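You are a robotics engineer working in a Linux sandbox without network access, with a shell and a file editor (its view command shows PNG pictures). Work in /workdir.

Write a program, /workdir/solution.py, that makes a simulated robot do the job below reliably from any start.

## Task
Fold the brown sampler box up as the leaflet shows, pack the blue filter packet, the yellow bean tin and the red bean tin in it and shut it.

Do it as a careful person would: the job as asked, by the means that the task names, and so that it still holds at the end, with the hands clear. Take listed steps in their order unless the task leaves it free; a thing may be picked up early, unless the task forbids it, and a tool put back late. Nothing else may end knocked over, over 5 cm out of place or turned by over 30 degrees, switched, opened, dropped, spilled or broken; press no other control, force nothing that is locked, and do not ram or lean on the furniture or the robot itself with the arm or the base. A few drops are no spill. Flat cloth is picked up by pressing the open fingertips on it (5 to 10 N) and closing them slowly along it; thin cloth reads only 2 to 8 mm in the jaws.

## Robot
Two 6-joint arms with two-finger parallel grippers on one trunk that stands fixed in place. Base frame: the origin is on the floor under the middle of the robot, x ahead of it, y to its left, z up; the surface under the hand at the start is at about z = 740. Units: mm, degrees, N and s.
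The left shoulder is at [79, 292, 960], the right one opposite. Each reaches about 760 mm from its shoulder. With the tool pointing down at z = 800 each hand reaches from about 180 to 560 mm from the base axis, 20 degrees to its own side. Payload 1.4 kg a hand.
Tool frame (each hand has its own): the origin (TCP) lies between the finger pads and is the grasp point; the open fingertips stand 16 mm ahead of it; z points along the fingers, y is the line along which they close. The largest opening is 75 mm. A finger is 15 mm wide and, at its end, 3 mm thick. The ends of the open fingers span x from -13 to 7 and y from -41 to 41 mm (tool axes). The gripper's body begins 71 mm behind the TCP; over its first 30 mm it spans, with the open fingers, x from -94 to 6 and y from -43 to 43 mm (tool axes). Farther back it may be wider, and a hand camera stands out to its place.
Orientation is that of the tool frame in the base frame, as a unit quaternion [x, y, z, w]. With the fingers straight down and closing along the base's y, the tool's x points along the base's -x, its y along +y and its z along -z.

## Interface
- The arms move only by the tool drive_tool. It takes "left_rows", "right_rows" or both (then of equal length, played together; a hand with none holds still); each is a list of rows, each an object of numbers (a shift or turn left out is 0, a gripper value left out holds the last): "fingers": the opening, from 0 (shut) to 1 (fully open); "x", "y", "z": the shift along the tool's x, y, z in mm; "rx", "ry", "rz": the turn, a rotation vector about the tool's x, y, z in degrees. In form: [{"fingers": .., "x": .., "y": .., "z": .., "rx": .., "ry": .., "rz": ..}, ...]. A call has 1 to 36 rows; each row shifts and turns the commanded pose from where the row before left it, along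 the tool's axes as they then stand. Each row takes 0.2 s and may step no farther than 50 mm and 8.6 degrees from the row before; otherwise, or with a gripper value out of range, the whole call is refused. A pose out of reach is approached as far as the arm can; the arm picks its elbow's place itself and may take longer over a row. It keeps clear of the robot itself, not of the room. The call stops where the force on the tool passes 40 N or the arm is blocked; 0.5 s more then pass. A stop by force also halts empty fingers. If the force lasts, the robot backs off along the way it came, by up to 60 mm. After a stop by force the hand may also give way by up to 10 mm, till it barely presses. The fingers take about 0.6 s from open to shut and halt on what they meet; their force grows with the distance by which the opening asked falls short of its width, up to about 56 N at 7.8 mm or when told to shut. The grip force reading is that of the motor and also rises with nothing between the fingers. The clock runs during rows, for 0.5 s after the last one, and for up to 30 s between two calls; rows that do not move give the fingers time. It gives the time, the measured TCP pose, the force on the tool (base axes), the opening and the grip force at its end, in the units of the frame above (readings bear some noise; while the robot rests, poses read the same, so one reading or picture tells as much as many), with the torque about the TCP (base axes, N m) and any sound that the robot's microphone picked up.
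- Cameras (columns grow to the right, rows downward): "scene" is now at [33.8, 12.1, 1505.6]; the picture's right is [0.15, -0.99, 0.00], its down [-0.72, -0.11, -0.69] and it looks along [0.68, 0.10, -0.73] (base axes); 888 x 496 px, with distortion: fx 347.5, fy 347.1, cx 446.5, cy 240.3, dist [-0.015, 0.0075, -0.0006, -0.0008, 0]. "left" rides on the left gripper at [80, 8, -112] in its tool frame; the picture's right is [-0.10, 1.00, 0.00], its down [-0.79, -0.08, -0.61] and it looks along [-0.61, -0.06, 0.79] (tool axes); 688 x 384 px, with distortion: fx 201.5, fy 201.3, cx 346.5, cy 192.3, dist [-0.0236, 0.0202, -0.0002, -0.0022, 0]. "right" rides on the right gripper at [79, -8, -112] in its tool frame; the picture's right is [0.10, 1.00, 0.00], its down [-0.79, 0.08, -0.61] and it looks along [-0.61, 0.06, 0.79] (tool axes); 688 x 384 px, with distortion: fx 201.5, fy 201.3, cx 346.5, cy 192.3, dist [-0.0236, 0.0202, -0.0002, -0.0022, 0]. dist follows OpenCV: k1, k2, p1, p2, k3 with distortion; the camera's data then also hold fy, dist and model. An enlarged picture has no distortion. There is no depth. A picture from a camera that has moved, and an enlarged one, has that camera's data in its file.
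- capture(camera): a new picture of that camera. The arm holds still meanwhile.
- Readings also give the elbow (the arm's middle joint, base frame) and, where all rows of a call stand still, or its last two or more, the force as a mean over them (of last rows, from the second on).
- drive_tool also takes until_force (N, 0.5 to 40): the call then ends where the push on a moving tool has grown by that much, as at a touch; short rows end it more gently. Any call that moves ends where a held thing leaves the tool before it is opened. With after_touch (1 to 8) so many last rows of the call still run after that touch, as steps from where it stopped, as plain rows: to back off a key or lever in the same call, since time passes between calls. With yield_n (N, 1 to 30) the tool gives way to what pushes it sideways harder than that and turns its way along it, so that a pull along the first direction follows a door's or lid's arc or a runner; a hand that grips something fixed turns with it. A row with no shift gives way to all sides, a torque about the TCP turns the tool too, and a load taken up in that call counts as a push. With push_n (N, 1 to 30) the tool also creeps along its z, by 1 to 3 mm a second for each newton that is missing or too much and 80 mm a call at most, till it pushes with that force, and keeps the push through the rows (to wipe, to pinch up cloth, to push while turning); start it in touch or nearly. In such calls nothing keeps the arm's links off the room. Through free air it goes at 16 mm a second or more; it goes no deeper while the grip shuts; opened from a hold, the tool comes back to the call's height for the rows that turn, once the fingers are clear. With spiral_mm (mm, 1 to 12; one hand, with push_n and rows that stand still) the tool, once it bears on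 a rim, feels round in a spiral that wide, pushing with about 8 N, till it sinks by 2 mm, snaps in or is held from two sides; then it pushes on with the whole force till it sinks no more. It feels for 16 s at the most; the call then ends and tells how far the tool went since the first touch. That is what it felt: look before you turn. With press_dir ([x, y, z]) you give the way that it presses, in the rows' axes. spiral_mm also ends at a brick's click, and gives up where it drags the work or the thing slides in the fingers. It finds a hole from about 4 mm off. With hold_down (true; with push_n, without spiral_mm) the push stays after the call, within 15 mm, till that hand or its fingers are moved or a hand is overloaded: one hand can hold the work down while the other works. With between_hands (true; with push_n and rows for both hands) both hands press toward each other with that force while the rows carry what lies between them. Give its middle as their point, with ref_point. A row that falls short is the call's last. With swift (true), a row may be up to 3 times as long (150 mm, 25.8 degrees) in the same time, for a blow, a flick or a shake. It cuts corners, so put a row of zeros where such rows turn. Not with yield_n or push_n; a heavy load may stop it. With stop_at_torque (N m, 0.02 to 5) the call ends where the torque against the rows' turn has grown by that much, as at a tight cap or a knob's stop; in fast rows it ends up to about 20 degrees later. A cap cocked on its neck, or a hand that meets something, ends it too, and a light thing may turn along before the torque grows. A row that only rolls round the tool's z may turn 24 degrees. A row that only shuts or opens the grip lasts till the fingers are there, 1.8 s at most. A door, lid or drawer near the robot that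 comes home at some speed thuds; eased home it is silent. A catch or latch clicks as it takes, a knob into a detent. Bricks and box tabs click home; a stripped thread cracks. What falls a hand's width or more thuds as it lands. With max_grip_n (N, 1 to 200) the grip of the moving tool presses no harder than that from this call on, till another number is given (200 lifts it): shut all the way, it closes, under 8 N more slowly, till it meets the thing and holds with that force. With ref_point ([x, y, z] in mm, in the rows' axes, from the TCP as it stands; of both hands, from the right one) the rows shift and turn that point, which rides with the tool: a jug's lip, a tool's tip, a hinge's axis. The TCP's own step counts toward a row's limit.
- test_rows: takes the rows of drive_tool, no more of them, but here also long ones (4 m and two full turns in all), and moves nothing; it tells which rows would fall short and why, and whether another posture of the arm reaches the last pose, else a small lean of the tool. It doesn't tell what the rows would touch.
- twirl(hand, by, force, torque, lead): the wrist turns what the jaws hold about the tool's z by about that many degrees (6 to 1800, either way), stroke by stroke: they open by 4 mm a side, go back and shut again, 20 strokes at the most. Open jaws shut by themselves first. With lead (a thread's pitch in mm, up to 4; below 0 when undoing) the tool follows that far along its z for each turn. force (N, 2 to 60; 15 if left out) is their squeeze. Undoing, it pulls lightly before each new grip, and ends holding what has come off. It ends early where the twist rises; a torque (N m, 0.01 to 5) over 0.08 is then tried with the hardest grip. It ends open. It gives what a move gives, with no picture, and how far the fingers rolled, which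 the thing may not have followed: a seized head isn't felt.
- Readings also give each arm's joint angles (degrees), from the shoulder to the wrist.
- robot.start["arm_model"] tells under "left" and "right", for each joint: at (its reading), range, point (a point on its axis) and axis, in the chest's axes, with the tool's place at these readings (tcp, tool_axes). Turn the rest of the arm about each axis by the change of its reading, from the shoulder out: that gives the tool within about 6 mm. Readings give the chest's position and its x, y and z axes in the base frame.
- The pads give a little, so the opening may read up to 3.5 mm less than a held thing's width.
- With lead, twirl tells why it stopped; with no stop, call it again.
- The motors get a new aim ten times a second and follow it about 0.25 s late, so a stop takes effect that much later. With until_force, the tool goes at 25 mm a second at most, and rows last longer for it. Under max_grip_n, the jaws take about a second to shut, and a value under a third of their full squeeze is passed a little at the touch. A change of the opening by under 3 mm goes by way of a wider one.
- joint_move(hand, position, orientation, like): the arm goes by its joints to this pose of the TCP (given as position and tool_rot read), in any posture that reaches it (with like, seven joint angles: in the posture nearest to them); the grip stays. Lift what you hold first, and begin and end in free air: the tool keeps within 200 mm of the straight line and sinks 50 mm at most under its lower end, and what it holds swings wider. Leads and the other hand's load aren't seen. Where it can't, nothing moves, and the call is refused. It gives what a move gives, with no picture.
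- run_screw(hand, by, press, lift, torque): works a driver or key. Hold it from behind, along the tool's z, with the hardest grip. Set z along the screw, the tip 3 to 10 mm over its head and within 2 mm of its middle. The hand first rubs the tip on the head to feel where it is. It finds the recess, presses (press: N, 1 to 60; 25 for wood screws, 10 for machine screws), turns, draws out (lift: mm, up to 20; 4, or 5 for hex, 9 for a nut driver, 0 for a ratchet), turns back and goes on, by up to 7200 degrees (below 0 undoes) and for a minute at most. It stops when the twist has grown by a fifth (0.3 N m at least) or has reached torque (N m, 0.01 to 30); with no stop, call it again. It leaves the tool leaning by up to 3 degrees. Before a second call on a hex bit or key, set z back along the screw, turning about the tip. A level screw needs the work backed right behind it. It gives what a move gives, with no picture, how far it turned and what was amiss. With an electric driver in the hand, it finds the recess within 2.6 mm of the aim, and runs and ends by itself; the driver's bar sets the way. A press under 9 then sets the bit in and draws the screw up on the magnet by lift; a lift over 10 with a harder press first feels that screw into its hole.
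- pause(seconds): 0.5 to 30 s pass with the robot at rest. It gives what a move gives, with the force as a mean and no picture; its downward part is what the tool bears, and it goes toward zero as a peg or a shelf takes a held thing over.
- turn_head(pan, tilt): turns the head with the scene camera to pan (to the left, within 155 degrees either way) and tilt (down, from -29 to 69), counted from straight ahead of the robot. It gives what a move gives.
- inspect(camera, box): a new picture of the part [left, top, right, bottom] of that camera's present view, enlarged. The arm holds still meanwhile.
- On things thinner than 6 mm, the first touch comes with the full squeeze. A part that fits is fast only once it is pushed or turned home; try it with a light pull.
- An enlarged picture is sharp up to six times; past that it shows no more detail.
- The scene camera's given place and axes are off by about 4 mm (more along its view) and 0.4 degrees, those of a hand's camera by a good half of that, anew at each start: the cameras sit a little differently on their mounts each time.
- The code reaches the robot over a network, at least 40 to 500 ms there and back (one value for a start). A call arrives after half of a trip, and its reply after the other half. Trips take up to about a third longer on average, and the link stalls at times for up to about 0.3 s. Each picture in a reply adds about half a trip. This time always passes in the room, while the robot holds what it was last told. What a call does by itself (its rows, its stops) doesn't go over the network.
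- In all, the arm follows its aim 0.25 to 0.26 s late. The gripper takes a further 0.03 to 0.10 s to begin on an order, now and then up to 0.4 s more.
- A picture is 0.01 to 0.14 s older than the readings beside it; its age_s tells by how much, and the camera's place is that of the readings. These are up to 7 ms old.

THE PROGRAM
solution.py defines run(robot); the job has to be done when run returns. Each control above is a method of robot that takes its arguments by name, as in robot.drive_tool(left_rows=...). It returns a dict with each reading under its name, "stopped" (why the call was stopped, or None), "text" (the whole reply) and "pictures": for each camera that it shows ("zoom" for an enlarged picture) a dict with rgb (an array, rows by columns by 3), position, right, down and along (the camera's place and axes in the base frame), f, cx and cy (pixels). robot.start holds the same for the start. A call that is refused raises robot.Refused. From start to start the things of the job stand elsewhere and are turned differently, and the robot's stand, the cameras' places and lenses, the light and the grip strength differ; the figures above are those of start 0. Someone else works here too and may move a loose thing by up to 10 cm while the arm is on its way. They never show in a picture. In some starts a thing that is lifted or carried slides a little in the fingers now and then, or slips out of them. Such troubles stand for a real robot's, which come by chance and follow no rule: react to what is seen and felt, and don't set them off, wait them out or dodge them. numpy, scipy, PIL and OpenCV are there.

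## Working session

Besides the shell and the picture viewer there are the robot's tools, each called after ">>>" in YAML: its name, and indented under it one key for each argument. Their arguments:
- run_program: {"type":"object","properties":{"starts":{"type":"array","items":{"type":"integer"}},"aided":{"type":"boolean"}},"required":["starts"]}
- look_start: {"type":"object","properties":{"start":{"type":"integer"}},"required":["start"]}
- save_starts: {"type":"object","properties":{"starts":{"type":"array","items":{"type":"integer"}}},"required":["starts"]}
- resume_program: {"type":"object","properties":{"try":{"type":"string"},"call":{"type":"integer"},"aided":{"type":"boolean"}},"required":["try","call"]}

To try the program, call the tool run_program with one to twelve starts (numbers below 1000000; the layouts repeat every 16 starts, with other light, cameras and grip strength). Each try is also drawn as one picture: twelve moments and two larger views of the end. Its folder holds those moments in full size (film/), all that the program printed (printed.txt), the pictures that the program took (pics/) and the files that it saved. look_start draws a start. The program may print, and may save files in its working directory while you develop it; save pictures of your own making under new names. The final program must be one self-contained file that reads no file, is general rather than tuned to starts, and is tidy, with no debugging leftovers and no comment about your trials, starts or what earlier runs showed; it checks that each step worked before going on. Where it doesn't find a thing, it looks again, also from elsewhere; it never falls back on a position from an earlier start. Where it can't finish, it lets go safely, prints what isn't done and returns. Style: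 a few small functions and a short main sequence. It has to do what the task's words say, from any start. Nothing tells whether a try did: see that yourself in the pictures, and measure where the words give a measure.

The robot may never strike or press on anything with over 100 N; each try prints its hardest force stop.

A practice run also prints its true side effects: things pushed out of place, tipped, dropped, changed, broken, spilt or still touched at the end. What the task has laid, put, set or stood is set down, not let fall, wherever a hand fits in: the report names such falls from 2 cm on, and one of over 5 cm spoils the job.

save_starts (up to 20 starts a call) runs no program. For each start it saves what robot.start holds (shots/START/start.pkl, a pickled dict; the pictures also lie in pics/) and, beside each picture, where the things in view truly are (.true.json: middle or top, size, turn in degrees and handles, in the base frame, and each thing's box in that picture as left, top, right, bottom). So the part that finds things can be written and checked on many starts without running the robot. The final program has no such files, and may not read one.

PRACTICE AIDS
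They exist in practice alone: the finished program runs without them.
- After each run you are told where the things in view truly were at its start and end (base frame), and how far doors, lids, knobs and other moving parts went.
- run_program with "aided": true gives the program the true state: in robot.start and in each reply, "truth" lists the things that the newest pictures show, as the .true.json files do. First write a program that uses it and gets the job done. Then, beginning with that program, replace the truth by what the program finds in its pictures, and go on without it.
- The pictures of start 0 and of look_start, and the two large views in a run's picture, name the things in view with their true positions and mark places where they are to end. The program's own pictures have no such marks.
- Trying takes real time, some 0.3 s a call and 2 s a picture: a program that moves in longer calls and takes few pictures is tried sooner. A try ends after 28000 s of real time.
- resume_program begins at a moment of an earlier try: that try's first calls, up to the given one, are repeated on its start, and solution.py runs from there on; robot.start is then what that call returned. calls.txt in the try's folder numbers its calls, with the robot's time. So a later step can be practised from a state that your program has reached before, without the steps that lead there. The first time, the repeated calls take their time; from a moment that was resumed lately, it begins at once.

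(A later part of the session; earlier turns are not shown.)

```bash
cd /workdir; cat src/a_arm.py src/b_model.py
```

```text
"""Fold the sampler box as its leaflet shows, pack the three goods in it and shut it.

Lengths are in mm, angles in degrees, forces in N; poses are 4 x 4 matrices. The box's own frame
has its origin under the middle of the floor panel, x away from the robot and y toward the front wall.
"""
import re
from collections import namedtuple
from contextlib import suppress
from functools import lru_cache, partial
from itertools import cycle, islice, product

import cv2
import numpy as np
from numpy.linalg import inv, norm
from scipy.optimize import least_squares
from scipy.spatial.transform import Rotation

TABLE = 740.0
SIDE = {"left": 1, "right": -1}
OTHER = {"left": "right", "right": "left"}


class Trouble(Exception):
    """A move or a look did not go as planned; the step may be tried again."""


class GiveUp(Exception):
    """A step failed too often."""


# ---------------------------------------------------------------- poses

def sin(angle):
    return np.sin(np.radians(angle))


def cos(angle):
    return np.cos(np.radians(angle))


def rx(a):
    return np.array([[1, 0, 0], [0, cos(a), -sin(a)], [0, sin(a), cos(a)]])


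def ry(a):
    return np.array([[cos(a), 0, sin(a)], [0, 1, 0], [-sin(a), 0, cos(a)]])


def rz(a):
    return np.array([[cos(a), -sin(a), 0], [sin(a), cos(a), 0], [0, 0, 1]])


def pose_of(rotation, position):
    pose = np.eye(4)
    pose[:3, :3], pose[:3, 3] = rotation, position
    return pose


def on_table(x, y, yaw=0.0):
    return pose_of(rz(yaw), [x, y, TABLE])


def yaw_of(pose):
    return np.degrees(np.arctan2(pose[1, 0], pose[0, 0]))


def twist(v):
    """The pose given by a shift and a rotation vector."""
    return pose_of(Rotation.from_rotvec(v[3:], degrees=True).as_matrix(), v[:3])


def untwist(pose):
    return np.r_[pose[:3, 3], Rotation.from_matrix(pose[:3, :3]).as_rotvec(degrees=True)]


def apply(pose, points):
    return np.asarray(points) @ pose[:3, :3].T + pose[:3, 3]


def shifted(pose, by):
    return pose_of(pose[:3, :3], pose[:3, 3] + by)


def raised(pose, by):
    return shifted(pose, [0, 0, by])


def apart(a, b):
    """Distance and angle between two poses."""
    v = untwist(inv(a) @ b)
    return norm(v[:3]), norm(v[3:])


def between(a, b, count):
    """Evenly spaced poses from just after a up to b."""
    v = untwist(inv(a) @ b)
    return [a @ twist(v * (i + 1) / count) for i in range(count)]


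# ---------------------------------------------------------------- one arm

TIP = np.array([0, 0, 16.0])
WRIST = np.array([-44, 0, -166.3])
CAMERA = np.array([85, 0, -122.0])
CORNERS = np.array([[x, y, -86.0] for x in (-94, 6) for y in (-43, 43)])  # of the gripper's body
FLANGE = ry(90)
LOW = np.array([-148, -88, 2, -88, 2, -118.0])
HIGH = np.array([173, 118, 175, 88, 178, 118.0])
STIFFNESS = np.array([350, 350, 400, 15, 15, 12.0])  # of the joints, N m per radian
SAG = 0.065  # bend that the motors do not read, degrees per N m

Aim = namedtuple("Aim", "pose wrench width")


def aim(pose, force=(0, 0, 0), at=TIP, width=None):
    """A waypoint: a pose, the force to be put on the work at a point of the tool, and an opening."""
    return Aim(pose, np.r_[force, np.cross(pose[:3, :3] @ at, force) / 1000], width)


def tool(point, z, x, lean=0, at=TIP):
    """The tool pose with its point `at` on `point`; a negative lean tips it toward its camera."""
    z = np.array(z) / norm(z)
    x = x - z * (z @ x)
    x = x / norm(x)
    rotation = np.column_stack([x, np.cross(z, x), z]) @ ry(lean)
    return pose_of(rotation, point - rotation @ at)


def read_pose(reading, hand):
    return pose_of(Rotation.from_quat(reading[hand + "_tool_rot"]).as_matrix(), reading[hand + "_position"])


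class Arm:
    """Kinematics of one soft arm, and what it was last told."""

    def __init__(self, hand, reading):
        self.side = SIDE[hand]
        self.base = np.array([60, 300.0 * self.side, 960])
        self.error = np.zeros(15)  # joint offsets, shift of the base, twist of the camera
        self.sent = read_pose(reading, hand)
        self.goal = aim(self.true_pose(self.sent))
        self.mount = inv(self.sent) @ camera_pose(reading["pictures"][hand])
        self.plate = 165  # front edge of the plate that carries the arms
        self.holding = None

    def links(self, q):
        """The tool's pose, and a point on each joint's axis with that axis."""
        turn = rz(-self.side * q[0])
        upper = turn @ ry(q[1])
        fore = upper @ ry(q[2] - 90)
        pitch = fore @ ry(q[3])
        swing = pitch @ rz(self.side * (q[4] - 90))
        roll = swing @ rx(-self.side * q[5])
        points = np.cumsum([self.base, turn @ [20, 0, 0], upper @ [0, 0, 264], fore @ [245, 0, 60],
                            pitch @ [74, 0, 0], np.zeros(3)], axis=0)
        axes = np.array([[0, 0, -self.side], *[turn[:, 1]] * 3, self.side * pitch[:, 2], -self.side * swing[:, 0]])
        return pose_of(roll @ FLANGE, points[5] - roll @ FLANGE @ WRIST), points, axes

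    def joints(self, pose):
        """Joint angles for a pose, or None if it is too far."""
        x, y, z = apply(pose, WRIST) - self.base
        heading = np.degrees(np.arctan2(y, x))
        local = rz(-heading) @ pose[:3, :3] @ FLANGE.T
        swing = np.degrees(np.arcsin(np.clip(local[1, 0], -1, 1)))
        pitch = np.degrees(np.arctan2(-local[2, 0], local[0, 0]))
        rest = (ry(pitch) @ rz(swing)).T @ local
        out, z = np.hypot(x, y) - 20 - 74 * cos(pitch), z + 74 * sin(pitch)
        fore = np.hypot(245, 60)
        bend = (out ** 2 + z ** 2 - 264 ** 2 - fore ** 2) / (2 * 264 * fore)
        if abs(bend) > 1:
            return None
        shoulder = np.degrees(np.arctan2(out, z) - np.arctan2(fore * np.sqrt(1 - bend ** 2), 264 + fore * bend))
        elbow = np.degrees(np.arccos(bend) + np.arctan2(60, 245))
        return np.array([-self.side * heading, shoulder, elbow, (pitch - shoulder - elbow + 270) % 360 - 180,
                         self.side * swing + 90, -self.side * np.degrees(np.arctan2(rest[2, 1], rest[1, 1]))])

    def torques(self, q, wrench=np.zeros(6)):
        """Joint torques from the arm's own weight, and those that a wrench at the tool takes."""
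        pose, points, axes = self.links(q)
        centres = np.array([points[1:3].mean(0), points[2:4].mean(0), points[4], points[4] + 30 * pose[:3, 2],
                            apply(pose, [-34, 0, -86])])
        weights = np.outer([1.5, 1.0, 0.45, 0.4, 0.65], [0, 0, -9.81])
        moments = np.cross(centres - points[:, None], weights) / 1000
        own = np.triu(np.einsum("jkc,jc->jk", moments, axes), -1).sum(1)
        return own, (axes * (np.cross(pose[:3, 3] - points, wrench[:3]) / 1000 + wrench[3:])).sum(1)

    def true_pose(self, read, wrench=np.zeros(6), error=None):
        """Where the tool really is when the motors read this pose and it bears this wrench."""
        error = self.error if error is None else error
        q = self.joints(read)
        if q is None:
            return read
        return shifted(self.links(q + error[:6] + SAG * sum(self.torques(q, wrench)))[0], error[6:9])

    def order(self, pose, wrench=np.zeros(6)):
        """The joint angles to ask for so that the tool really gets to the pose and exerts the wrench."""
        q = self.joints(shifted(pose, -self.error[6:9]))
        if q is None:
            return None
        own, work = self.torques(q, wrench)
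        return q - self.error[:6] - SAG * (own - work) + np.degrees(work / STIFFNESS)

    def room(self, pose):
        """How far a pose keeps from the joints' limits and from the robot's plate, in degrees or the like."""
        q = self.order(pose)
        if q is None:
            return -99
        ahead = apply(pose, [WRIST, CAMERA, *CORNERS])[:, 0] - self.plate - [35, 20, 15, 15, 15, 15]
        return min((q - LOW).min(), (HIGH - q).min(), q[2] - 25, ahead.min() / 3)

    def within_reach(self, pose):
        """The pose, tipped outward about the fingertips as far as the arm needs."""
        tip = apply(pose, TIP)
        axis = np.cross([0, 0, -1], tip - self.base)
        for angle in range(70):
            rotation = twist(np.r_[0, 0, 0, axis / norm(axis) * angle])[:3, :3] @ pose[:3, :3]
            tipped = pose_of(rotation, tip - rotation @ TIP)
            q = self.joints(shifted(tipped, -self.error[6:9]))
            if q is not None and q[2] - self.error[2] > 28 and q[3] - self.error[3] < 86:
                return tipped
        raise Trouble("a pose is out of reach")

    def command(self, pose, wrench=np.zeros(6)):
        q = np.clip(self.order(self.within_reach(pose), wrench), LOW + 1.5, HIGH - 1.5)
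        return self.links(q)[0], q

    def plan(self, way, step, turn):
        """Commanded poses and openings along a way of Aims, plain poses and plain openings."""
        stations = []
        for goal in way if isinstance(way, list) else [way]:
            last = self.goal
            if isinstance(goal, np.ndarray):
                goal = aim(goal)
            elif not isinstance(goal, Aim):
                goal = last._replace(width=goal)
            far, angle = apart(last.pose, goal.pose)
            count = int(max(1, np.ceil(far / step), np.ceil(angle / turn), abs(goal.wrench - last.wrench)[:3].max() / 5))
            for i, pose in enumerate(between(last.pose, goal.pose, count)):
                wrench = last.wrench + (goal.wrench - last.wrench) * (i + 1) / count
                stations.append((self.command(pose, wrench)[0], goal.width if i == 0 else None))
            self.goal = goal
        return stations

    def rows(self, pose, width, count):
        """The rows that lead from the pose last sent to this one."""
        rows = []
        for station in between(self.sent, pose, count):
            rows.append(dict(zip(("x", "y", "z", "rx", "ry", "rz"), untwist(inv(self.sent) @ station).tolist())))
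            self.sent = station
        if width is not None:
            rows[0]["fingers"] = float(np.clip(width / 75, 0, 1))
        return rows


# ---------------------------------------------------------------- both arms

FULL_GRIP = 200
REST = {hand: tool([250, 480 * side, TABLE + 250], [0, 0, -1], [-1, 0, 0]) for hand, side in SIDE.items()}


class Bot:
    """The robot's moves, in true poses."""

    def __init__(self, robot):
        self.robot = robot
        self.reading = robot.start
        self.arms = {hand: Arm(hand, robot.start) for hand in SIDE}
        self.clicks = 0

    def call(self, control, **arguments):
        try:
            reply = getattr(self.robot, control)(**arguments)
        except self.robot.Refused as refusal:
            raise Trouble(f"{control} was refused: {refusal}") from None
        if "left_position" in reply:
            self.reading = reply
        self.clicks += "".join(re.findall(r"heard:.*", reply["text"])).count("click")
        return reply

    def pose(self, hand):
        wrench = np.r_[self.reading[hand + "_ft_force"], self.reading[hand + "_torque"]]
        return self.arms[hand].true_pose(read_pose(self.reading, hand), wrench * (norm(wrench[:3]) > 5))

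    def goal(self, hand):
        return self.arms[hand].goal.pose

    def width(self, hand):
        return self.reading[hand + "_grip_width"]

    def miss(self, hand):
        """How far the fingertips are from where they should be."""
        return norm(apply(self.pose(hand), TIP) - apply(self.goal(hand), TIP))

    def go(self, step=30, turn=8, grip=None, **ways):
        """Play a way for one hand or both. Raises Trouble if a hand is stopped or cannot get there."""
        plans = {hand: self.arms[hand].plan(way, step, turn) for hand, way in ways.items()}
        options = {} if grip is None else {"max_grip_n": float(grip)}
        total, done, hitches = max(map(len, plans.values())), 0, 0
        while done < total:
            rows, ends = self.batch(plans, done, total)
            reply = self.call("drive_tool", **rows, **options)
            why, done = reply["stopped"] or "", ends[-1]
            if not why and "out of reach" not in reply["text"]:
                continue
            for hand in SIDE if why else list(plans):
                plans.setdefault(hand, [(self.arms[hand].sent, None)])
                self.arms[hand].sent = read_pose(reply, hand)
                self.arms[hand].plate += 4 * ("robot's body" in reply["text"])
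            row = re.search(r"row (\d+)", why)
            done = min(ends[min(int(row[1]), len(ends)) - 1] if row else done, total - 1)
            hitches += 1 if why else 3
            if hitches > 5 or ("left the tool" not in why and any(hand + " hand" in why for hand in ways)):
                for hand in ways:
                    self.arms[hand].goal = aim(self.pose(hand))
                raise Trouble(why or "a hand fell short")

    def batch(self, plans, done, total):
        """One call's worth of rows, and for each row the number of stations that it completes."""
        rows, ends = {hand + "_rows": [] for hand in plans}, []
        while done < total and len(ends) < 30:
            stations = {hand: plan[min(done, len(plan) - 1)] for hand, plan in plans.items()}
            count = 1 + int(max(max(np.divide(apart(self.arms[hand].sent, pose), (49, 8.5)))
                                for hand, (pose, _) in stations.items()))
            for hand, (pose, width) in stations.items():
                rows[hand + "_rows"] += self.arms[hand].rows(pose, width, count)
            done += 1
            ends += [done] * count
        return rows, ends

    def lift(self, hand, height):
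        """Bring the fingertips up to at least this height over the table."""
        short = TABLE + height - apply(self.goal(hand), TIP)[2]
        if short > 5:
            self.go(**{hand: raised(self.goal(hand), short)})

    def travel(self, hand, pose, height):
        """Go to above the pose, keeping the fingertips this high over the table."""
        arm = self.arms[hand]
        self.lift(hand, height)
        pose = arm.within_reach(raised(pose, max(0, TABLE + height - apply(pose, TIP)[2])))
        sent, q = arm.command(pose)
        try:
            reply = self.call("joint_move", hand=hand, position=sent[:3, 3].tolist(), like=np.insert(q, 2, 0).tolist(),
                              orientation=Rotation.from_matrix(sent[:3, :3]).as_quat().tolist())
        except Trouble:
            return self.go(**{hand: pose})
        arm.sent, arm.goal = sent, aim(pose)
        if reply["stopped"]:
            arm.sent, arm.goal = read_pose(reply, hand), aim(self.pose(hand))
            raise Trouble(reply["stopped"])

    def land(self, hand, pose):
        """Feel downward for the surface under the pose; gives how much higher than thought it is."""
        for depth in range(3, 14, 2):
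            self.go(**{hand: raised(pose, -depth)}, step=4)
            if self.reading[hand + "_ft_force"][2] > 5:
                break
        return self.pose(hand)[2, 3] - pose[2, 3]

    def let_go(self, hand):
        """End a hold and lift the hand off the work."""
        arm, pose = self.arms[hand], self.goal(hand)
        if arm.holding:
            opening = [35, 35] if arm.holding == "clamp" else []
            behind = raised(pose, 80) if opening else shifted(raised(pose, 6), -85 * pose[:3, 2])
            arm.holding = None
            self.go(**{hand: [pose, *opening, behind, shifted(behind, [-20, 50 * arm.side, 45])]},
                    step=40, grip=FULL_GRIP)

    def park(self, hand):
        self.let_go(hand)
        if apart(self.goal(hand), REST[hand])[0] > 20:
            self.travel(hand, REST[hand], 110)

    def withdraw(self, hand):
        """Free a hand from wherever it was stopped, while the other one keeps the box still."""
        pose, width, other = self.goal(hand), self.width(hand), self.arms[OTHER[hand]]
        if self.arms[hand].holding or apply(pose, TIP)[2] > TABLE + 230:
            return
        if other.holding:
            self.go(**{OTHER[hand]: other.goal})
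        opening = 0 if width < 1.2 else 75 if width < 44 else width + 11
        self.go(**{hand: [pose, opening, opening, shifted(pose, -30 * pose[:3, 2] + [0, 0, 40])]}, grip=FULL_GRIP)

    def back_off(self):
        """Let go of whatever is held and park the hands, the one that steadies the box last."""
        for hand in sorted(("right", "left"), key=lambda hand: bool(self.arms[hand].holding)):
            for _ in range(3):
                try:
                    self.withdraw(hand)
                    self.park(hand)
                    break
                except Trouble:
                    self.arms[hand].holding = None

# ---------------------------------------------------------------- the shapes of the things

CARD = 2.8
LABEL = np.array([[(20 * cos(angle), 20 * sin(angle), 20) for angle in range(0, 360, 15)]])  # on a tin
PACKET = np.array([[(26, 36, z), (-26, 36, z), (-26, -36, z), (26, -36, z)] for z in range(0, 19, 3)])  # in slices
Panel = namedtuple("Panel", "parent crease outline")


def cut_panels():
    """Each panel's parent, a frame on the crease between them, and its outline, all on the flat blank."""
    def panel(parent, x, y, heading, outline):
        return Panel(parent, pose_of(rz(heading), [x, y, CARD / 2]), np.array(outline, float))

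    def across(parent, y, *half):
        return panel(parent, 0, y, 90 * np.sign(y), [*half, *[(-a, b) for a, b in half[::-1]]])

    panels = {"floor": across(None, 0, (86.5, 91.5), (86.5, -91.5)),
              "front wall": across("floor", 91.5, (87.6, 144.5), (87.6, 91.5)),
              "wall top": across("front wall", 144.5, (83.5, 151.5), (83.5, 144.5)),
              "inner wall": across("wall top", 151.5, (81, 201.8), (83.5, 151.5)),
              "back wall": across("floor", -91.5, (86.5, -91.5), (86.5, -144.6)),
              "lid": across("back wall", -144.6, (82.7, -144.6), (82.7, -316.5)),
              "lid flap": across("lid", -316.5, (77, -316.5), (65.5, -360.6))}
    wall = np.array([(86.5, 88.2), (139.4, 88.2), (139.4, -88.2), (86.5, -88.2)])
    ear = np.array([(89.8, 147.3), (128, 147.3), (137.7, 127.5), (137.7, 88.2), (89.8, 88.2)])
    wing = np.array([(82, -150.6), (91, -152.3), (99.7, -158), (108.7, -168), (117.7, -182), (126.7, -199.6),
                     (126.7, -292), (82, -309.3)])
    tab = np.array([(31.5, 204.6), (63, 204.6), (64.7, 201.8), (30, 201.8)])
    for side, s in (("near", -1), ("far", 1)):
        panels[side + " wall"] = panel("floor", 86.5 * s, 0, 90 - 90 * s, wall * [s, 1])
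        panels[side + " front ear"] = panel(side + " wall", 0, 88.2, 90, ear * [s, 1])
        panels[side + " back ear"] = panel(side + " wall", 0, -88.2, -90, ear * [s, -1])
        panels[side + " wing"] = panel("lid", 82 * s, 0, 90 - 90 * s, wing * [s, 1])
        panels[side + " tab"] = panel("inner wall", 0, 201.4, 90, tab * [s, 1])
    return panels


PANELS = cut_panels()
FLAT = dict.fromkeys(PANELS, 0.0)
GOODS = ("blue filter packet", "yellow bean tin", "red bean tin")


@lru_cache(1000)
def bent(name, angle):
    """What bending its crease does to a panel; the bend takes up a little of the card."""
    crease = PANELS[name].crease
    return crease @ pose_of(ry(-angle), ry(-angle) @ [-abs(angle) / 60, 0, 0]) @ inv(crease)


def panel_poses(box, angles):
    """What takes each panel from the flat blank to its place in the folded box."""
    poses = {None: box}
    for name, panel in PANELS.items():
        poses[name] = poses[panel.parent] @ bent(name, angles[name])
    return np.array([poses[name] for name in PANELS])


def cut_rim():
    """Short pieces of the rims of all panels, running anticlockwise round each face.

    Each has its panel's number, that of the panel whose crease it lies on (or 0), its face, and its two ends.
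    """
    outlines, pieces = [panel.outline.astype("f4") for panel in PANELS.values()], []
    for number, outline in enumerate(outlines):
        outline = outline[::int(np.sign(cv2.contourArea(outline, True)))]
        for a, b in zip(outline, np.roll(outline, -1, axis=0)):
            points, outward = np.linspace(a, b, round(1.5 * norm(b - a) ** 0.5) + 1), (b - a)[::-1] * [1, -1] / norm(b - a)
            for p, q in zip(points, points[1:]):
                joint = max([max(number, other) for other, polygon in enumerate(outlines)
                             if cv2.pointPolygonTest(polygon, tuple((p + q) / 2 + 1.5 * outward), False) > 0], default=0)
                pieces += [(number, joint, 1, [(*p, CARD, 1), (*q, CARD, 1)]), (number, joint, -1, [(*q, 0, 1), (*p, 0, 1)])]
    return np.array(pieces, dtype=[("panel", int), ("joint", int), ("face", int), ("ends", float, (2, 4))])


def placed(poses, rim):
    return rim["ends"] @ poses[:, :3].transpose(0, 2, 1)[rim["panel"]]


RIM = cut_rim()
OUTLINES = np.array([np.c_[np.pad(outline, ((0, 8 - len(outline)), (0, 0)), "edge"), [CARD / 2] * 8]
                     for _, _, outline in PANELS.values()])


def panel_corners(poses):
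    return OUTLINES @ poses[:, :3, :3].transpose(0, 2, 1) + poses[:, None, :3, 3]


def hidden(poses, points):
    """Which points lie behind a panel, as seen from the origin."""
    corners, normals = panel_corners(poses), poses[:, :3, 2]
    sides = np.cross(corners, np.roll(corners, -1, axis=1))
    sides *= np.sign((sides.sum(1) * corners[:, 0]).sum(1))[:, None, None]
    depths = (normals * corners[:, 0]).sum(1)[:, None]
    behind = (normals @ points.T - depths) * np.sign(depths) > 0.3
    return (behind & (sides @ points.T >= 0).all(1)).any(0)


def visible_rim(box, angles):
    """The pieces of rim that show from the origin, and for each the side on which its panel ends, or 0."""
    poses = panel_poses(box, angles)
    rim = RIM[(RIM["joint"] == 0) | (np.array([angles[name] for name in PANELS])[RIM["joint"]] * RIM["face"] < -30)]
    ends, faces = placed(poses, rim), poses[rim["panel"], :3, 2] * rim["face"][:, None]
    points, cuts = ends.mean(1), np.cross(ends[:, 1] - ends[:, 0], faces)
    shown = (points[:, 2] > 30 + norm(points[:, :2], axis=1) / 2.5) & ~hidden(poses, points)
    return rim[shown], (np.sign((cuts * points).sum(1)) - np.sign((faces * points).sum(1)))[shown] / 2
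```

```bash
cd /workdir; sed -n 305,386p src/c_steps.py; cat src/z_debug.py
```

```text
    return way


def raise_front(bot, scene, offset):
    """Get under the loosened inner wall and raise the front wall with it."""
    under, angle = partial(under_front, raised(crease(scene.box, FRONT), offset)), scene.bend("inner wall")
    radius = 53.5 + 53.4 * cos(angle) - (53.4 * sin(angle) - 8) / 1.5
    bot.go(left=[under(120, 3.3, 0), under(radius + 2, 4, 0), under(radius + 1, 12, 0), under(radius, 22, 0),
                 under(radius, 34, 0)], step=8)
    if bot.miss("left") > 10:
        raise Trouble("the fingers did not get under the inner wall")
    bot.go(left=[under(radius, 48, 0), *(under(radius, a, 20.4) for a in (62, 76, 88)),
                 under(radius - 1, 72, 20.4), under(radius - 4, 58, 20.4)], step=12)


def start_top(bot, scene, offset):
    """Push the front wall upright by the root of the inner wall, and start the wall top over."""
    bot.go(left=[under_front(over_front(scene, offset, 50), 67.5, angle, 20.4) for angle in (52, 66, 80, 94)], step=12)
    bot.go(left=on_inner_wall(scene, offset, (8, 20, 6, 48, 0.5, -2.2, -2), (30, 26, 6, 48, 0.5, -8, -7.5),
                              (55, 28, 6, 48, 1, -5, -12)), step=4)


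def raise_front_again(bot, scene, offset):
    """Push a front wall that has sprung back upright again, by its outer face."""
    frame, start = over_front(scene, offset, 40), min(scene.angles["front wall"], 60) - 14
    way = [jaws(frame, along(52, angle), 40, 26, 1, (-2 * (angle > start), 0)) for angle in np.linspace(start, 86, 5)]
    bot.go(left=[raised(way[0].pose, 20)] + way, step=8)
    bot.go(left=jaws(frame, (3, 55), 40, 26, 1, (-2, 0)), step=4)


def close_front(bot, scene, offset):
    """Roll the wall top and the inner wall over the ears, and squeeze till the tabs click into their slots."""
    def astride_wall(z, width, gap=0, push=0):
        return jaws(over_front(scene, offset, 0), (1.4 + gap, z), 0, max(width or 0, 9.8), 1, (0, -push))._replace(width=width)

    bot.go(left=on_inner_wall(scene, offset, (55, 28, 6, 48, 1, -5, -12), (90, 32, 6, 48, 1, 0, -12)), step=4)
    bot.go(left=on_inner_wall(scene, offset, (90, 32, 6, 48, 1, 0, -12), (92, 35, 18, 26, 2, 0, -6),
                              (92, 40, 30, 12, 2, 0, -3), (92, 46, 43, 0, 2, 0, -1.3)), step=5)
    bot.go(left=[astride_wall(z, width, 1.1) for z, width in ((19, 35), (17, 31), (15, 27), (15, 23))]
           + [astride_wall(z, width, 0.6) for z, width in ((16, 19), (17, 15), (17, 11))])
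    if bot.miss("left") > 14:
        raise Trouble("the inner wall does not go down")
    bot.go(left=[astride_wall(17, 0), 0, 0])
    for z, push, grip in ((14, 6, 6), (11, 16, 12)):
        if bot.clicks < 2:
            bot.go(left=astride_wall(z, None, 0, push), grip=grip)
    bot.go(left=[28, 28, astride_wall(22, None), 45, jaws(crease(scene.box, FRONT), (22, 95), 0, 45, 1)],
           step=15, grip=FULL_GRIP)


def roll_front(bot, scene):
    """Fold the front wall up and roll it over, starting from whatever state it is in."""
    def beyond():
        return jaws(crease(scene.box, FRONT), (124, 0), 50, 6, 1).pose

    hold(bot, scene, "right", (0, -50, 3), 38)
    hover(bot, scene, "left", beyond(), 100)
    scene.expect({"front wall": scene.angles["front wall"]})
    bot.go(left=[aim(raised(beyond(), 40), width=0), raised(beyond(), 5)], grip=FULL_GRIP)
    offset, bot.clicks = bot.land("left", beyond()), 0
    if scene.angles["front wall"] < 20:
        raise_front(bot, scene, offset)
    (start_top if scene.bend("inner wall") < 65 else raise_front_again)(bot, scene, offset)
    close_front(bot, scene, offset)
    scene.expect({"front wall": 90})
    scene.look()


def press_front(bot, scene):
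    """Press on the top of a front wall that stands but has not clicked."""
    scene.expect({"front wall": 90})
    press_on(bot, scene, "left", astride(crease(scene.box, FRONT), 1, (-6, 56), lean=-15), 22)
    bot.let_go("left")
    scene.look()


def lock_front(bot, scene):
    if not front_stands(scene):
        roll_front(bot, scene)
    if front_stands(scene) and bot.clicks < 2:
        press_front(bot, scene)

import pickle, sys, time
np.set_printoptions(precision=1, suppress=True, linewidth=200)
NAMES={"right side":"near wall","left side":"far wall","right front ear":"near front ear","left front ear":"far front ear","right back ear":"near back ear","left back ear":"far back ear","right lid wing":"near wing","left lid wing":"far wing"}
HINGES=list(NAMES.values())+["front wall","wall top","inner wall","back wall","lid","lid flap"]
SHORT=dict(zip(HINGES,"nw fw nfe ffe nbe fbe nwi fwi F T I B L flap".split()))
MOCK=False
LOG=open("log.txt","w");T0=time.time();BOT=[None];REC=[]
def log(*a): print(BOT[0].n if BOT[0] else 0,*a,file=LOG,flush=True)
def listed(truth): return {NAMES.get(t["name"][18:],t["name"][18:]):t["now"] for t in truth if "now" in t}
PlainBot=Bot
class Bot(PlainBot):
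    def __init__(s,robot): s.n=0;BOT[0]=s;s.scene=None;s.truth=[];super().__init__(robot)
    def call(s,control,**kw):
        try: r=super().call(control,**kw)
        except Trouble as e: log("  REFUSED",str(e)[:150]);raise
        s.n+=1
        odd=[l[:230] for l in r["text"].split("\n") if l.startswith(("heard","stopped","left hand","right hand"))] if control in("drive_tool","joint_move","pause") else []
        if odd: log("  TEXT",odd)
        if control in("capture","inspect") and not MOCK:
            s.truth=r.get("truth") or [];c=s.scene;cam=kw["camera"];pic=r["pictures"]["zoom" if control=="inspect" else cam];f=sys._getframe(1);who=[]
            while f and len(who)<6: who.append(f.f_code.co_name);f=f.f_back
            REC.append(dict(n=s.n,cam=cam,zoom=control=="inspect",who=who,pic={k:v for k,v in pic.items() if k!="rgb"},truth=s.truth,box=c.box,angles=dict(c.angles),touched=list(c.touched),goods=dict(c.goods),lens=c.lens,tones=dict(c.card_tones),
                arms={h:dict(error=a.error.copy(),mount=a.mount) for h,a in s.arms.items()}));pickle.dump(REC,open("rec.pkl","wb"))
        return r
    def go(s,*a,**kw):
        f=sys._getframe(1);f=f.f_back if f.f_code.co_name in("land","lift","travel") else f
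        try: super().go(*a,**kw)
        finally:
            for h in SIDE:
                if h in kw:
                    Bi=inv(s.scene.box) if s.scene.box is not None else np.eye(4);T=s.pose(h);G=s.goal(h);r=s.reading
                    log("   .%s:%d"%(f.f_code.co_name,f.f_lineno-f.f_code.co_firstlineno),h[0],"tip",apply(Bi@T,TIP),"e",Bi[:3,:3]@(apply(T,TIP)-apply(G,TIP)),"%.1f"%apart(T,G)[1],"F",(Bi[:3,:3]@r[h+"_ft_force"]).round().astype(int),"w",r[h+"_grip_width"],"g",r[h+"_grip_force"])
            if not MOCK and s.robot.start.get("truth") and f.f_code.co_name in("start_top","raise_front_again","close_front","tuck_lid") and "left" in kw:
                A=listed(s.call("capture",camera="left")["truth"])
                log("    PEEK"," ".join("%s=%.0f"%(SHORT[k],A[k]) for k in(("back wall","lid","lid flap","near wing","far wing") if "lid" in f.f_code.co_name else("near wall","far wall","front wall","wall top","inner wall")) if k in A))
PlainScene=Scene
class Scene(PlainScene):
    def __init__(s,bot): bot.scene=s;s.off=np.zeros(3);s.first=True;super().__init__(bot)
    def box_error(s):
        t=[t for t in s.bot.truth if t["name"]=="brown sampler box"]
        return np.r_[s.box[:2,3]-t[0]["centre"][:2],(yaw_of(s.box)-t[0]["yaw"])%360-180]-s.off if t else np.zeros(3)
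    def learn_arm(s,hand):
        if s.first: s.first=False;s.off=s.box_error();log("LAYOUT","-","-",s.box[:2,3],"%.0f"%yaw_of(s.box),"off",s.off,"near far row",s.near,s.far,s.row,"home",s.home[0,3])
        super().learn_arm(hand);log("CAL",hand,s.bot.arms[hand].error,"%.2f"%s.card_tones[hand])
    def read_box(s,*a):
        old=s.box;names=list(unknown(s.touched));ok=super().read_box(*a);T=listed(s.bot.truth)
        log("  SEE"," ".join("%s=%.0f"%(SHORT[k],v) for k,v in s.angles.items() if abs(v)>1),"| q %.2f"%Q[0],"true"," ".join("%s %.0f"%(SHORT[k],T[k]) for k in names if k in T),"| %s %.0f moved %s err %s"%(s.box[:2,3],yaw_of(s.box),untwist(inv(old)@s.box)[[0,1,5]],s.box_error()));return ok
    def locate(s):
        d=super().locate();log("  LOC q %.2f moved %.1f err"%(Q[0],d),s.box_error());return d
    def find_good(s,sight,name,place,reach):
        ok=super().find_good(sight,name,place,reach);t=[t for t in s.bot.truth if t["name"]==name and "centre" in t]
        log("  GOOD",name[:3],ok,reach,s.goods.get(name),"err",*([s.goods[name][:2]-t[0]["centre"][:2]-s.off[:2],"%.0f"%(((s.goods[name][2]-t[0]["yaw"]+90)%180-90)*("blue" in name)),"z %.0f"%t[0]["centre"][2]] if t and ok else []));return ok
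Q=[0];plain_track=track
def track(*a): r=plain_track(*a);Q[0]=r[0];return r
def repeat(bot, scene, what, done, action, tries=4):
    for i in range(tries):
        if done(): return
        log("STEP",what,i,"t %.0f real %.0f cpu %.0f"%(bot.reading["t"],time.time()-T0,time.process_time()))
        try: action()
        except Trouble as e:
            log("TROUBLE",str(e)[:150]);bot.back_off();scene.look_again()
    if not done(): log("GIVEUP",what);raise GiveUp(what)
```

```bash
cd /workdir; cat src/b_sight.py src/b_scene.py
```

```text
# ---------------------------------------------------------------- pictures

def camera_pose(picture):
    u, _, v = np.linalg.svd(np.column_stack([picture["right"], picture["down"], picture["along"]]))
    return pose_of(u @ v, picture["position"])


def project(picture, points):
    """The pixels of points that are given in the camera's frame."""
    x, y = np.moveaxis(points[..., :2] / np.maximum(points[..., 2:], 1), -1, 0)
    if "dist" in picture:
        (k1, k2, p1, p2, k3), r2 = picture["dist"], np.minimum(x * x + y * y, 9)
        radial = 1 + r2 * (k1 + r2 * (k2 + r2 * k3))
        x, y = x * radial + 2 * p1 * x * y + p2 * (r2 + 2 * x * x), y * radial + p1 * (r2 + 2 * y * y) + 2 * p2 * x * y
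    return np.stack([x * picture["f"] + picture["cx"], y * picture.get("fy", picture["f"]) + picture["cy"]], -1)


def sample(image, pixels):
    columns, rows = (np.atleast_2d(pixels[..., axis]).astype("f4") for axis in (0, 1))
    return cv2.remap(image, columns, rows, cv2.INTER_LINEAR)


def filled(shape, polygons):
    image = np.zeros(shape, "f4")
    for polygon in np.round(polygons[np.isfinite(polygons[:, 0, 0])] * 8).astype("i4"):
        cv2.fillConvexPoly(image, polygon, 1, shift=3)
    return image


class Sight:
    """A picture, prepared for comparing it with the box and the goods. Panels whose angle is NaN are left out.

    Its tone tells how much more orange than the card a pixel is: wood has about 0.5, grey -0.5 and blue -1.
    Its hue is about 0 for the first two of these, above for red and below for yellow.
    """

    def __init__(self, picture, camera, card_tone):
        self.picture, self.eye, self.from_base = picture, camera[:3, 3], inv(camera)
        smooth = cv2.GaussianBlur(picture["rgb"].astype("f4"), (0, 0), 0.8)
        red, green, blue = np.moveaxis(np.log(smooth + 8), 2, 0)
        self.tone, self.hue = red - blue - float(card_tone), 0.55 * red + 0.45 * blue - green
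        self.light = np.log(smooth.mean(2) + 20)
        self.known = 1 - cv2.dilate(cv2.erode((self.tone < -0.28).astype("f4"), np.ones((3, 3))), np.ones((9, 9)))
        wood = np.clip((self.tone - 0.1) / 0.3, 0, 1)
        self.card = (1 - 2 * wood) * self.known
        inland = 1 - cv2.dilate(wood, np.ones((3, 3)))
        self.slopes = np.dstack([*(cv2.GaussianBlur(slope, (0, 0), 0.7) / 0.1 for slope in np.gradient(wood)),
                                 *(slope * inland / 0.03 for slope in np.gradient(self.light))])
        self.support = 0

    def from_above(self, image, xs, ys, z=TABLE):
        """An image of the picture's size, redrawn on a level grid."""
        grid = np.stack(np.meshgrid(xs, ys, [z], indexing="ij"), -1)[:, :, 0]
        return sample(image, project(self.picture, apply(self.from_base, grid)))

    def tone_of_blank(self, box):
        """The tone where the flat blank lies; its darker places may be hidden by the robot."""
        points = apply(self.from_base @ box, [(x, y, CARD) for x in range(-70, 71, 10) for y in range(-300, 180, 10)])
        tone, light = (sample(image, project(self.picture, points)) for image in (self.tone, self.light))
        return np.median(tone[light >= np.percentile(light, 97) - 0.3])

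    def search(self, image, polygons, pose, reach, turns, pitch=3, contrast=1):
        """How well, and in which pose near this one, a shape's silhouette best covers the image's bright parts.

        With contrast 1 only the step across the silhouette's rim counts, with 0 only its area.
        """
        def silhouette(turned):
            rays = apply(turned, polygons) - self.eye
            return (self.eye + rays * (z - self.eye[2]) / rays[..., 2:] - pose[:3, 3])[..., 1::-1] / pitch

        z, poses = pose[2, 3] + np.nanmin(polygons[..., 2]), [pose @ pose_of(rz(turn), 0) for turn in turns]
        half, steps = int(np.nanmax(np.abs([silhouette(turned) for turned in poses]))) + 15 // pitch, reach // pitch
        span = pitch * np.arange(-half - steps, half + steps + 1)
        view, matches = self.from_above(image, pose[0, 3] + span, pose[1, 3] + span, z), []
        for turned in poses:
            shape = filled((2 * half + 1,) * 2, silhouette(turned) + half)
            pattern = shape - contrast * cv2.blur(shape, (27 // pitch,) * 2)
            _, best, _, at = cv2.minMaxLoc(cv2.matchTemplate(view, pattern, cv2.TM_CCORR))
            matches.append((best / np.vdot(shape, pattern), shifted(turned, pitch * np.r_[at[1] - steps, at[0] - steps, 0])))
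        return max(matches, key=lambda match: match[0])

    def find_box(self, box, angles, reach, turns):
        return self.search(self.card, panel_corners(panel_poses(np.eye(4), angles)), box, reach, turns)

    def find_tin(self, name, place, reach):
        """Search for the pale label in a tin's coloured lid; from close by, its size tells how far off it is."""
        colour = np.clip((self.hue - np.median(self.hue)) * (3 if "red" in name else -4), 0, 1) * (self.tone > 0)
        _, place = self.search(-colour, LABEL, place, reach, [0])
        ray = apply(place, LABEL[0].mean(0)) - self.eye
        return max((self.search(-colour, LABEL, shifted(place, ray * rise / ray[2]), 6, [0], 1)
                    for rise in (range(-6, 4) if norm(ray) < 250 else [0])), key=lambda match: match[0])

    def find_packet(self, walls, place, reach):
        """Search for the packet's blue body, which these walls may hide in part."""
        in_sight = 1 - filled(self.tone.shape, project(self.picture, apply(self.from_base, walls)))
        blue = np.clip((-0.55 - self.tone) / 0.3, 0, 1) - np.clip((self.tone + 0.2) / 0.3, 0, 1) * in_sight
        for reach, turns, pitch in ((reach, range(-90, 90, 6), 3), (15, range(-9, 10, 3), 1), (4, range(-2, 3), 1)):
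            match, place = self.search(blue, PACKET, place, reach, turns, pitch, 0)
        return match, place

    def pixels(self, box, angles, rim):
        return project(self.picture, placed(panel_poses(self.from_base @ box, angles), rim))

    def edges(self, box, angles, offsets, mask, inner=0.5):
        """The visible rim, its pixels and normals, and how much of an edge lies at each offset from it.

        Where a panel's cut side shows, the rim between that side and its face counts `inner` times.
        """
        rim, sides = visible_rim(self.from_base @ box, angles)
        ends = self.pixels(box, angles, rim)
        normals = (ends[:, 1] - ends[:, 0])[:, ::-1] * [-1, 1]
        normals /= norm(normals, axis=1)[:, None] + 1e-9
        points = ends.mean(1)[:, None] + offsets[:, None] * normals[:, None]
        wood, light = np.einsum("pokc,pc->kpo", sample(self.slopes, points).reshape(*points.shape, 2), normals[:, ::-1])
        steep = np.maximum(wood * sides[:, None], 0) + abs(light)
        weights = sample(mask, ends.mean(1)).T * np.where(sides, 1, inner)[:, None]
        return rim, points, normals, (steep / (steep + 1) - 0.25) * weights

    def unexplained(self, box, angles):
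        """Where the picture shows neither the robot nor a rim of the box's known panels."""
        ends = self.pixels(box, angles, visible_rim(self.from_base @ box, angles)[0])
        return cv2.polylines(self.known.copy(), ends.round().astype("i4"), False, 0, 3)

    def score(self, box, angles, mask, inner):
        """How well the box's rims lie on edges of the picture, and its silhouette on card."""
        corners = project(self.picture, panel_corners(panel_poses(self.from_base @ box, angles)))
        return (self.edges(box, angles, np.array([-0.7, 0, 0.7]), mask, inner)[3].max(1).sum()
                + 0.015 * np.vdot(self.card, filled(self.card.shape, corners)))

    def snap(self, state, spreads, reaches):
        """The state, a function of some values with these spreads, whose rims lie best on the nearest edges."""
        def misses(values):
            return ((self.pixels(*state(values), rim).mean(1) - targets) * normals).sum(1)

        values, stiffness = np.zeros(len(spreads)), np.diag(1.0 / np.square(spreads))
        for reach in reaches:
            offsets = np.arange(-reach, reach + 0.1, 0.25 if reach < 5 else 1)
            rim, points, normals, strength = self.edges(*state(values), offsets, self.known)
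            targets, weights = points[np.arange(len(rim)), strength.argmax(1)], np.maximum(strength.max(1), 0)
            miss, change = misses(values), 0 * values
            slopes = np.column_stack([(misses(values + step) - miss) / 0.01 for step in 0.01 * np.eye(len(values))])
            for width in max(0.5, reach / 6) * np.array([6, 3, 2, 1, 1, 1]):
                weighted = slopes.T * weights / (1 + ((miss + slopes @ change) / width) ** 2)
                change = -np.linalg.solve(weighted @ slopes + stiffness, weighted @ miss + stiffness @ values)
            values = values + change
        self.support = ((abs(miss) < 1) & (weights > 0.1)).sum() / max(100, sample(self.known, targets).sum())
        return state(values)


# ---------------------------------------------------------------- reading the box's state

def varied(box, angles, names):
    """The box's state as a function of its shift and turn on the table and of changes of the named angles."""
    return lambda values: (box @ pose_of(rz(values[2]), [*values[:2], 0]),
                           angles | {name: angles[name] + change for name, change in zip(names, values[3:])})


def climb(score, angles, names, steps):
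    """The nearby angles with the best score, sought along each named one with ever shorter steps."""
    best = score(angles)
    for step, name, sign in product(steps, names, (1, -1)):
        while (trial := score(moved := angles | {name: angles[name] + sign * step})) > best:
            angles, best = moved, trial
    return angles


def guesses(name):
    """Angles that a panel and those which move with it may have after it was worked on."""
    if name == "front wall":
        return [{name: a, "wall top": 0.45 * b, "inner wall": 0.55 * b} for a in range(0, 91, 6) for b in range(20, 181, 20)]
    if name == "inner wall":
        return [{"wall top": 0.2 * a, name: 0.8 * a} for a in range(0, 45, 2)]
    if name == "lid":
        return [{"back wall": a, name: b} for a in range(0, 91, 10) for b in range(0, 91, 10)]
    return [{name: a} for a in np.arange(-60 if "ear" in name else 0, 110, 2)]


def unknown(names):
    """The angles that are not known once the named panels have been worked on."""
    return {key: np.nan for name in names for key in guesses(name)[0]}


def track(sight, box, last, names, reach, turn):
    """How well the box shows, its pose and its angles, given its likely state and the panels to read, parents first."""
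    angles, loose = last | unknown(names), list(unknown(names))
    match, box = sight.find_box(box, angles, reach, np.arange(-turn, turn + 1, 1.5))
    box, _ = sight.snap(varied(box, angles, []), [10, 10, 3], (6, 4, 2.5))
    for name in names:
        def score(trial):
            inner = 0 if name in ("far wall", "far wing") else 0.5  # their two rims may lie on the same edge
            return sight.score(box, trial, mask, inner) - 0.15 * min(25, abs(trial[name] - last[name]))

        mask, choices = sight.unexplained(box, angles), guesses(name)
        angles = max((angles | guess for guess in choices), key=score)
        if len(choices[0]) > 1:
            angles = climb(score, angles, choices[0], (5, 5, 2.5, 2.5, 1))
    box, angles = sight.snap(varied(box, angles, loose), [3, 3, 1] + [3] * len(loose), (2.5, 1.5))
    return min(match, sight.support), box, angles

# ---------------------------------------------------------------- calibrating the arms on the blank

ERROR_SPREAD = np.array([1, 1.5, 1.5, 3, 2, 2, 20, 20, 15, 2.3, 2.3, 2.3, 0.25, 0.25, 0.25])


def hand_camera(arm, picture, error=None):
    """Where a hand's camera really was."""
    error = arm.error if error is None else error
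    return arm.true_pose(camera_pose(picture) @ inv(arm.mount), error=error) @ twist(error[9:]) @ arm.mount


def viewpoints(arm, middle, far):
    """Varied poses in free air over the table, short of `far`."""
    chance = np.random.default_rng(1)
    for _ in range(5000):
        point = middle + [-50, 10 + 60 * arm.side, 120] + chance.uniform(-1, 1, 3) * [80, 100, 50]
        heading = np.degrees(np.arctan2(*(point - arm.base)[1::-1]))
        pitch, swing, roll = chance.uniform([-40, -45, -100], [10, 45, 100])
        pose = pose_of(rz(heading) @ ry(pitch) @ rx(swing) @ ry(180) @ rz(roll), point)
        if arm.room(pose) > 10 and apply(pose, [WRIST, CAMERA])[:, 0].max() < far and apart(pose, arm.sent)[1] < 110:
            yield pose


def calibrate(arm, pictures, box):
    """Fit the arm's errors to its camera's pictures of the flat blank; gives the card's tone there, or None."""
    def misses(error):
        return np.r_[np.ravel([untwist(arm.mount @ inv(camera) @ hand_camera(arm, picture, error) @ inv(arm.mount))
                               * [1, 1, 1, 5, 5, 5] / 0.8 for picture, camera in views]), error / ERROR_SPREAD]

    for reach in (60, 21, 6):
        tone = np.median([Sight(picture, hand_camera(arm, picture), 0).tone_of_blank(box) for picture in pictures])
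        views = []
        for picture in pictures:
            sight = Sight(picture, hand_camera(arm, picture), tone)
            _, found = sight.find_box(box, FLAT, reach, np.arange(-4, 5) * reach / 24)
            found, _ = sight.snap(lambda values: (found @ twist(values), FLAT), [30, 30, 30, 5, 5, 5],
                                  np.geomspace(reach / 4 + 3, 2, 5))
            if sight.support > 0.5:
                views.append((picture, box @ inv(sight.from_base @ found)))
        arm.error = least_squares(misses, arm.error, loss="soft_l1", f_scale=2, max_nfev=12).x
    shifts = norm(misses(arm.error)[:-15].reshape(-1, 6)[:, :3], axis=1)
    return tone if (shifts < 5).sum() >= 6 else None


# ---------------------------------------------------------------- what is known of the scene

HEAD_TURNS = ((0, 62), (20, 56), (-20, 56), (0, 69), (40, 62))


class Scene:
    """Where the box and the goods are and how far the box is folded, going by the cameras."""

    def __init__(self, bot):
        self.bot, self.head, self.wide = bot, None, None
        self.lens, self.card_tones = np.eye(4), {"scene": 0}  # the head camera's error; each camera's tone of card
        self.box, self.angles, self.goods = None, dict(FLAT), {}
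        self.touched = []  # the panels that may have moved since the last look
        bot.go(**REST, step=40)
        self.search("the blank", self.find_blank)
        self.near, self.far, left = self.free_table(self.wide_view())
        self.home = on_table(max(self.near + 112, min(385, self.far - 160)), -95)
        self.second_home = on_table(max(self.near + 120, self.home[0, 3]), 35)
        self.row = min(275, left - 45)
        for hand in SIDE:
            self.learn_arm(hand)
        self.find_goods()

    def bend(self, name):
        return self.angles[name] + (self.angles["wall top"] if name == "inner wall" else 0)

    def in_box(self, point):
        return abs(apply(inv(self.box), [*point[:2], TABLE])[:2]).max() < 68

    def turn_head(self, turn):
        if turn != self.head:
            self.bot.call("turn_head", pan=float(turn[0]), tilt=float(turn[1]))
            self.head, self.wide = turn, None

    def head_sight(self, picture):
        return Sight(picture, camera_pose(picture) @ self.lens, self.card_tones["scene"])

    def wide_view(self):
        self.wide = self.bot.call("capture", camera="scene")["pictures"]["scene"]
        return self.head_sight(self.wide)

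    def close_view(self):
        """The part of the head camera's view that holds the box, enlarged."""
        wide = self.wide or self.wide_view().picture
        middle = apply(inv(camera_pose(wide)) @ self.box, [0, -70, 20])
        size = np.array([760, 425]) / norm(middle) * wide["f"]
        corner = np.clip(project(wide, middle) - size / 2, 0, wide["rgb"].shape[1::-1] - size)
        reply = self.bot.call("inspect", camera="scene", box=np.r_[corner, corner + size].astype(int).tolist())
        return self.head_sight(reply["pictures"]["zoom"])

    def search(self, what, find):
        """Turn the head from one view to the next till `find` succeeds in it."""
        for turn in HEAD_TURNS:
            self.turn_head(turn)
            if find(self.wide_view()):
                return self.turn_head(HEAD_TURNS[0])
        raise GiveUp(f"finding {what}")

    def find_blank(self, sight):
        """Find the flat blank, and learn from it the card's tone and the head camera's true height and tilt."""
        tones = sight.from_above(sight.tone, np.arange(330, 520, 5), np.arange(-600, 280, 5))
        self.card_tones["scene"] += np.percentile(tones, 80) - 0.5
        sight = self.head_sight(sight.picture)
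        match, self.box = sight.find_box(on_table(430, -130), FLAT, 330, range(0, 360, 4))
        if match < 0.6:
            return False
        self.card_tones["scene"] += sight.tone_of_blank(self.box)
        sight = self.close_view()
        _, found = sight.find_box(self.box, FLAT, 15, range(-4, 5))
        found, _ = sight.snap(lambda values: (found @ twist(values), FLAT), [20, 20, 8, 0.3, 0.3, 3], (8, 5, 3, 2))
        if sight.support < 0.4:
            return False
        self.box = on_table(*found[:2, 3], yaw_of(found))
        self.lens = self.lens @ sight.from_base @ self.box @ inv(sight.from_base @ found)
        return True

    @staticmethod
    def free_table(sight):
        """The table's near edge, the foot of the leaflet and the table's left edge."""
        xs, ys = np.arange(160, 800, 3), np.arange(-600, 640, 3)
        light, tone = sight.from_above(sight.light, xs, ys), sight.from_above(sight.tone, xs, ys)
        rows = np.percentile(light[:, ys < 280], 30, axis=1)
        near = xs[(xs < 370) & (rows < np.median(rows[(xs > 370) & (xs < 480)]) - 0.2)].max(initial=xs[0])
        pale = cv2.erode(((tone < -0.2) & (light > np.median(light))).astype("u1"), np.ones((3, 3)))
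        far = xs[(xs > 430) & (pale[:, (ys > -500) & (ys < 50)].sum(1) > 20)].min(initial=xs[-1])
        columns = np.median(tone[(xs > near + 20) & (xs < near + 250)], axis=0)
        return near, far, ys[(ys > 250) & (columns < np.median(columns[(ys > 150) & (ys < 280)]) - 0.2)].min(initial=ys[-1])

    def learn_arm(self, hand):
        def picture_from(pose):
            with suppress(Trouble):
                self.bot.go(**{hand: aim(pose, width=0)}, step=40)
            return self.bot.call("capture", camera=hand)["pictures"][hand]

        arm = self.bot.arms[hand]
        poses = viewpoints(arm, (self.box[:3, 3] + self.home[:3, 3]) / 2, self.far - 110)
        for _ in range(3):
            self.card_tones[hand] = calibrate(arm, [picture_from(pose) for pose in islice(poses, 12)], self.box)
            self.bot.go(**{hand: REST[hand]}, step=40)
            if self.locate() < 5 and self.card_tones[hand] is not None:
                return
        raise GiveUp(f"calibrating the {hand} arm")

    def expect(self, angles):
        """Note that these panels are being worked on, and the angles that they should come to."""
        self.angles, self.touched = self.angles | angles, list(angles)

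    def locate(self):
        """Follow the box while the hands are at it; gives how far it has moved, as far as that shows."""
        last = self.box
        quality, box, _ = track(self.close_view(), last, self.angles | unknown(self.touched), [], 120, 6)
        if quality > 0.35:
            self.box = box
        return apart(last, self.box)[0]

    def read_box(self, reach=30, turn=6):
        """Read the box's pose and the angles of the touched panels; tells whether the box showed."""
        quality, box, angles = track(self.close_view(), self.box, self.angles, self.touched, reach, turn)
        if quality > 0.33:
            self.box, self.angles, self.touched = box, angles, []
        return quality > 0.33

    def find_box(self, sight):
        turns = range(-60, 61, 4)
        self.box = sight.find_box(self.box, self.angles | unknown(self.touched), 240, turns)[1]
        return self.read_box()

    def look(self):
        """Take the free hands out of the way, and see what has become of the box."""
        for hand in ("right", "left"):
            if not self.bot.arms[hand].holding:
                self.bot.park(hand)
        if not self.read_box():
            self.bot.back_off()
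            self.search("the box", self.find_box)

    def look_again(self):
        self.search("the box", self.find_box)
        if not all(map(self.in_box, self.goods.values())):
            self.find_goods()

    def find_good(self, sight, name, place, reach):
        if "tin" in name:
            match, place = sight.find_tin(name, place, reach)
        else:
            panels = panel_corners(panel_poses(self.box, self.angles))
            match, place = sight.find_packet(panels[panels[..., 2].max(1) > TABLE + 20], place, reach)
        if match > 0.15:
            self.goods[name] = np.r_[place[:2, 3], yaw_of(place)]
        return match > 0.15

    def find_goods(self):
        def find(sight):
            missing[:] = [name for name in missing if not self.find_good(sight, name, on_table(480, 200), 330)]
            return not missing

        missing = list(GOODS)
        self.search("the goods", find)

    def look_at_good(self, name):
        """See where a good is with the left hand's camera, which is over it."""
        picture = self.bot.call("capture", camera="left")["pictures"]["left"]
        sight = Sight(picture, raised(hand_camera(self.bot.arms["left"], picture), 3), self.card_tones["left"])
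        place = raised(on_table(*self.goods[name][:2]), CARD * self.in_box(self.goods[name]))
        if not self.find_good(sight, name, place, 90):
            raise Trouble(f"the {name} is not under the hand")
```

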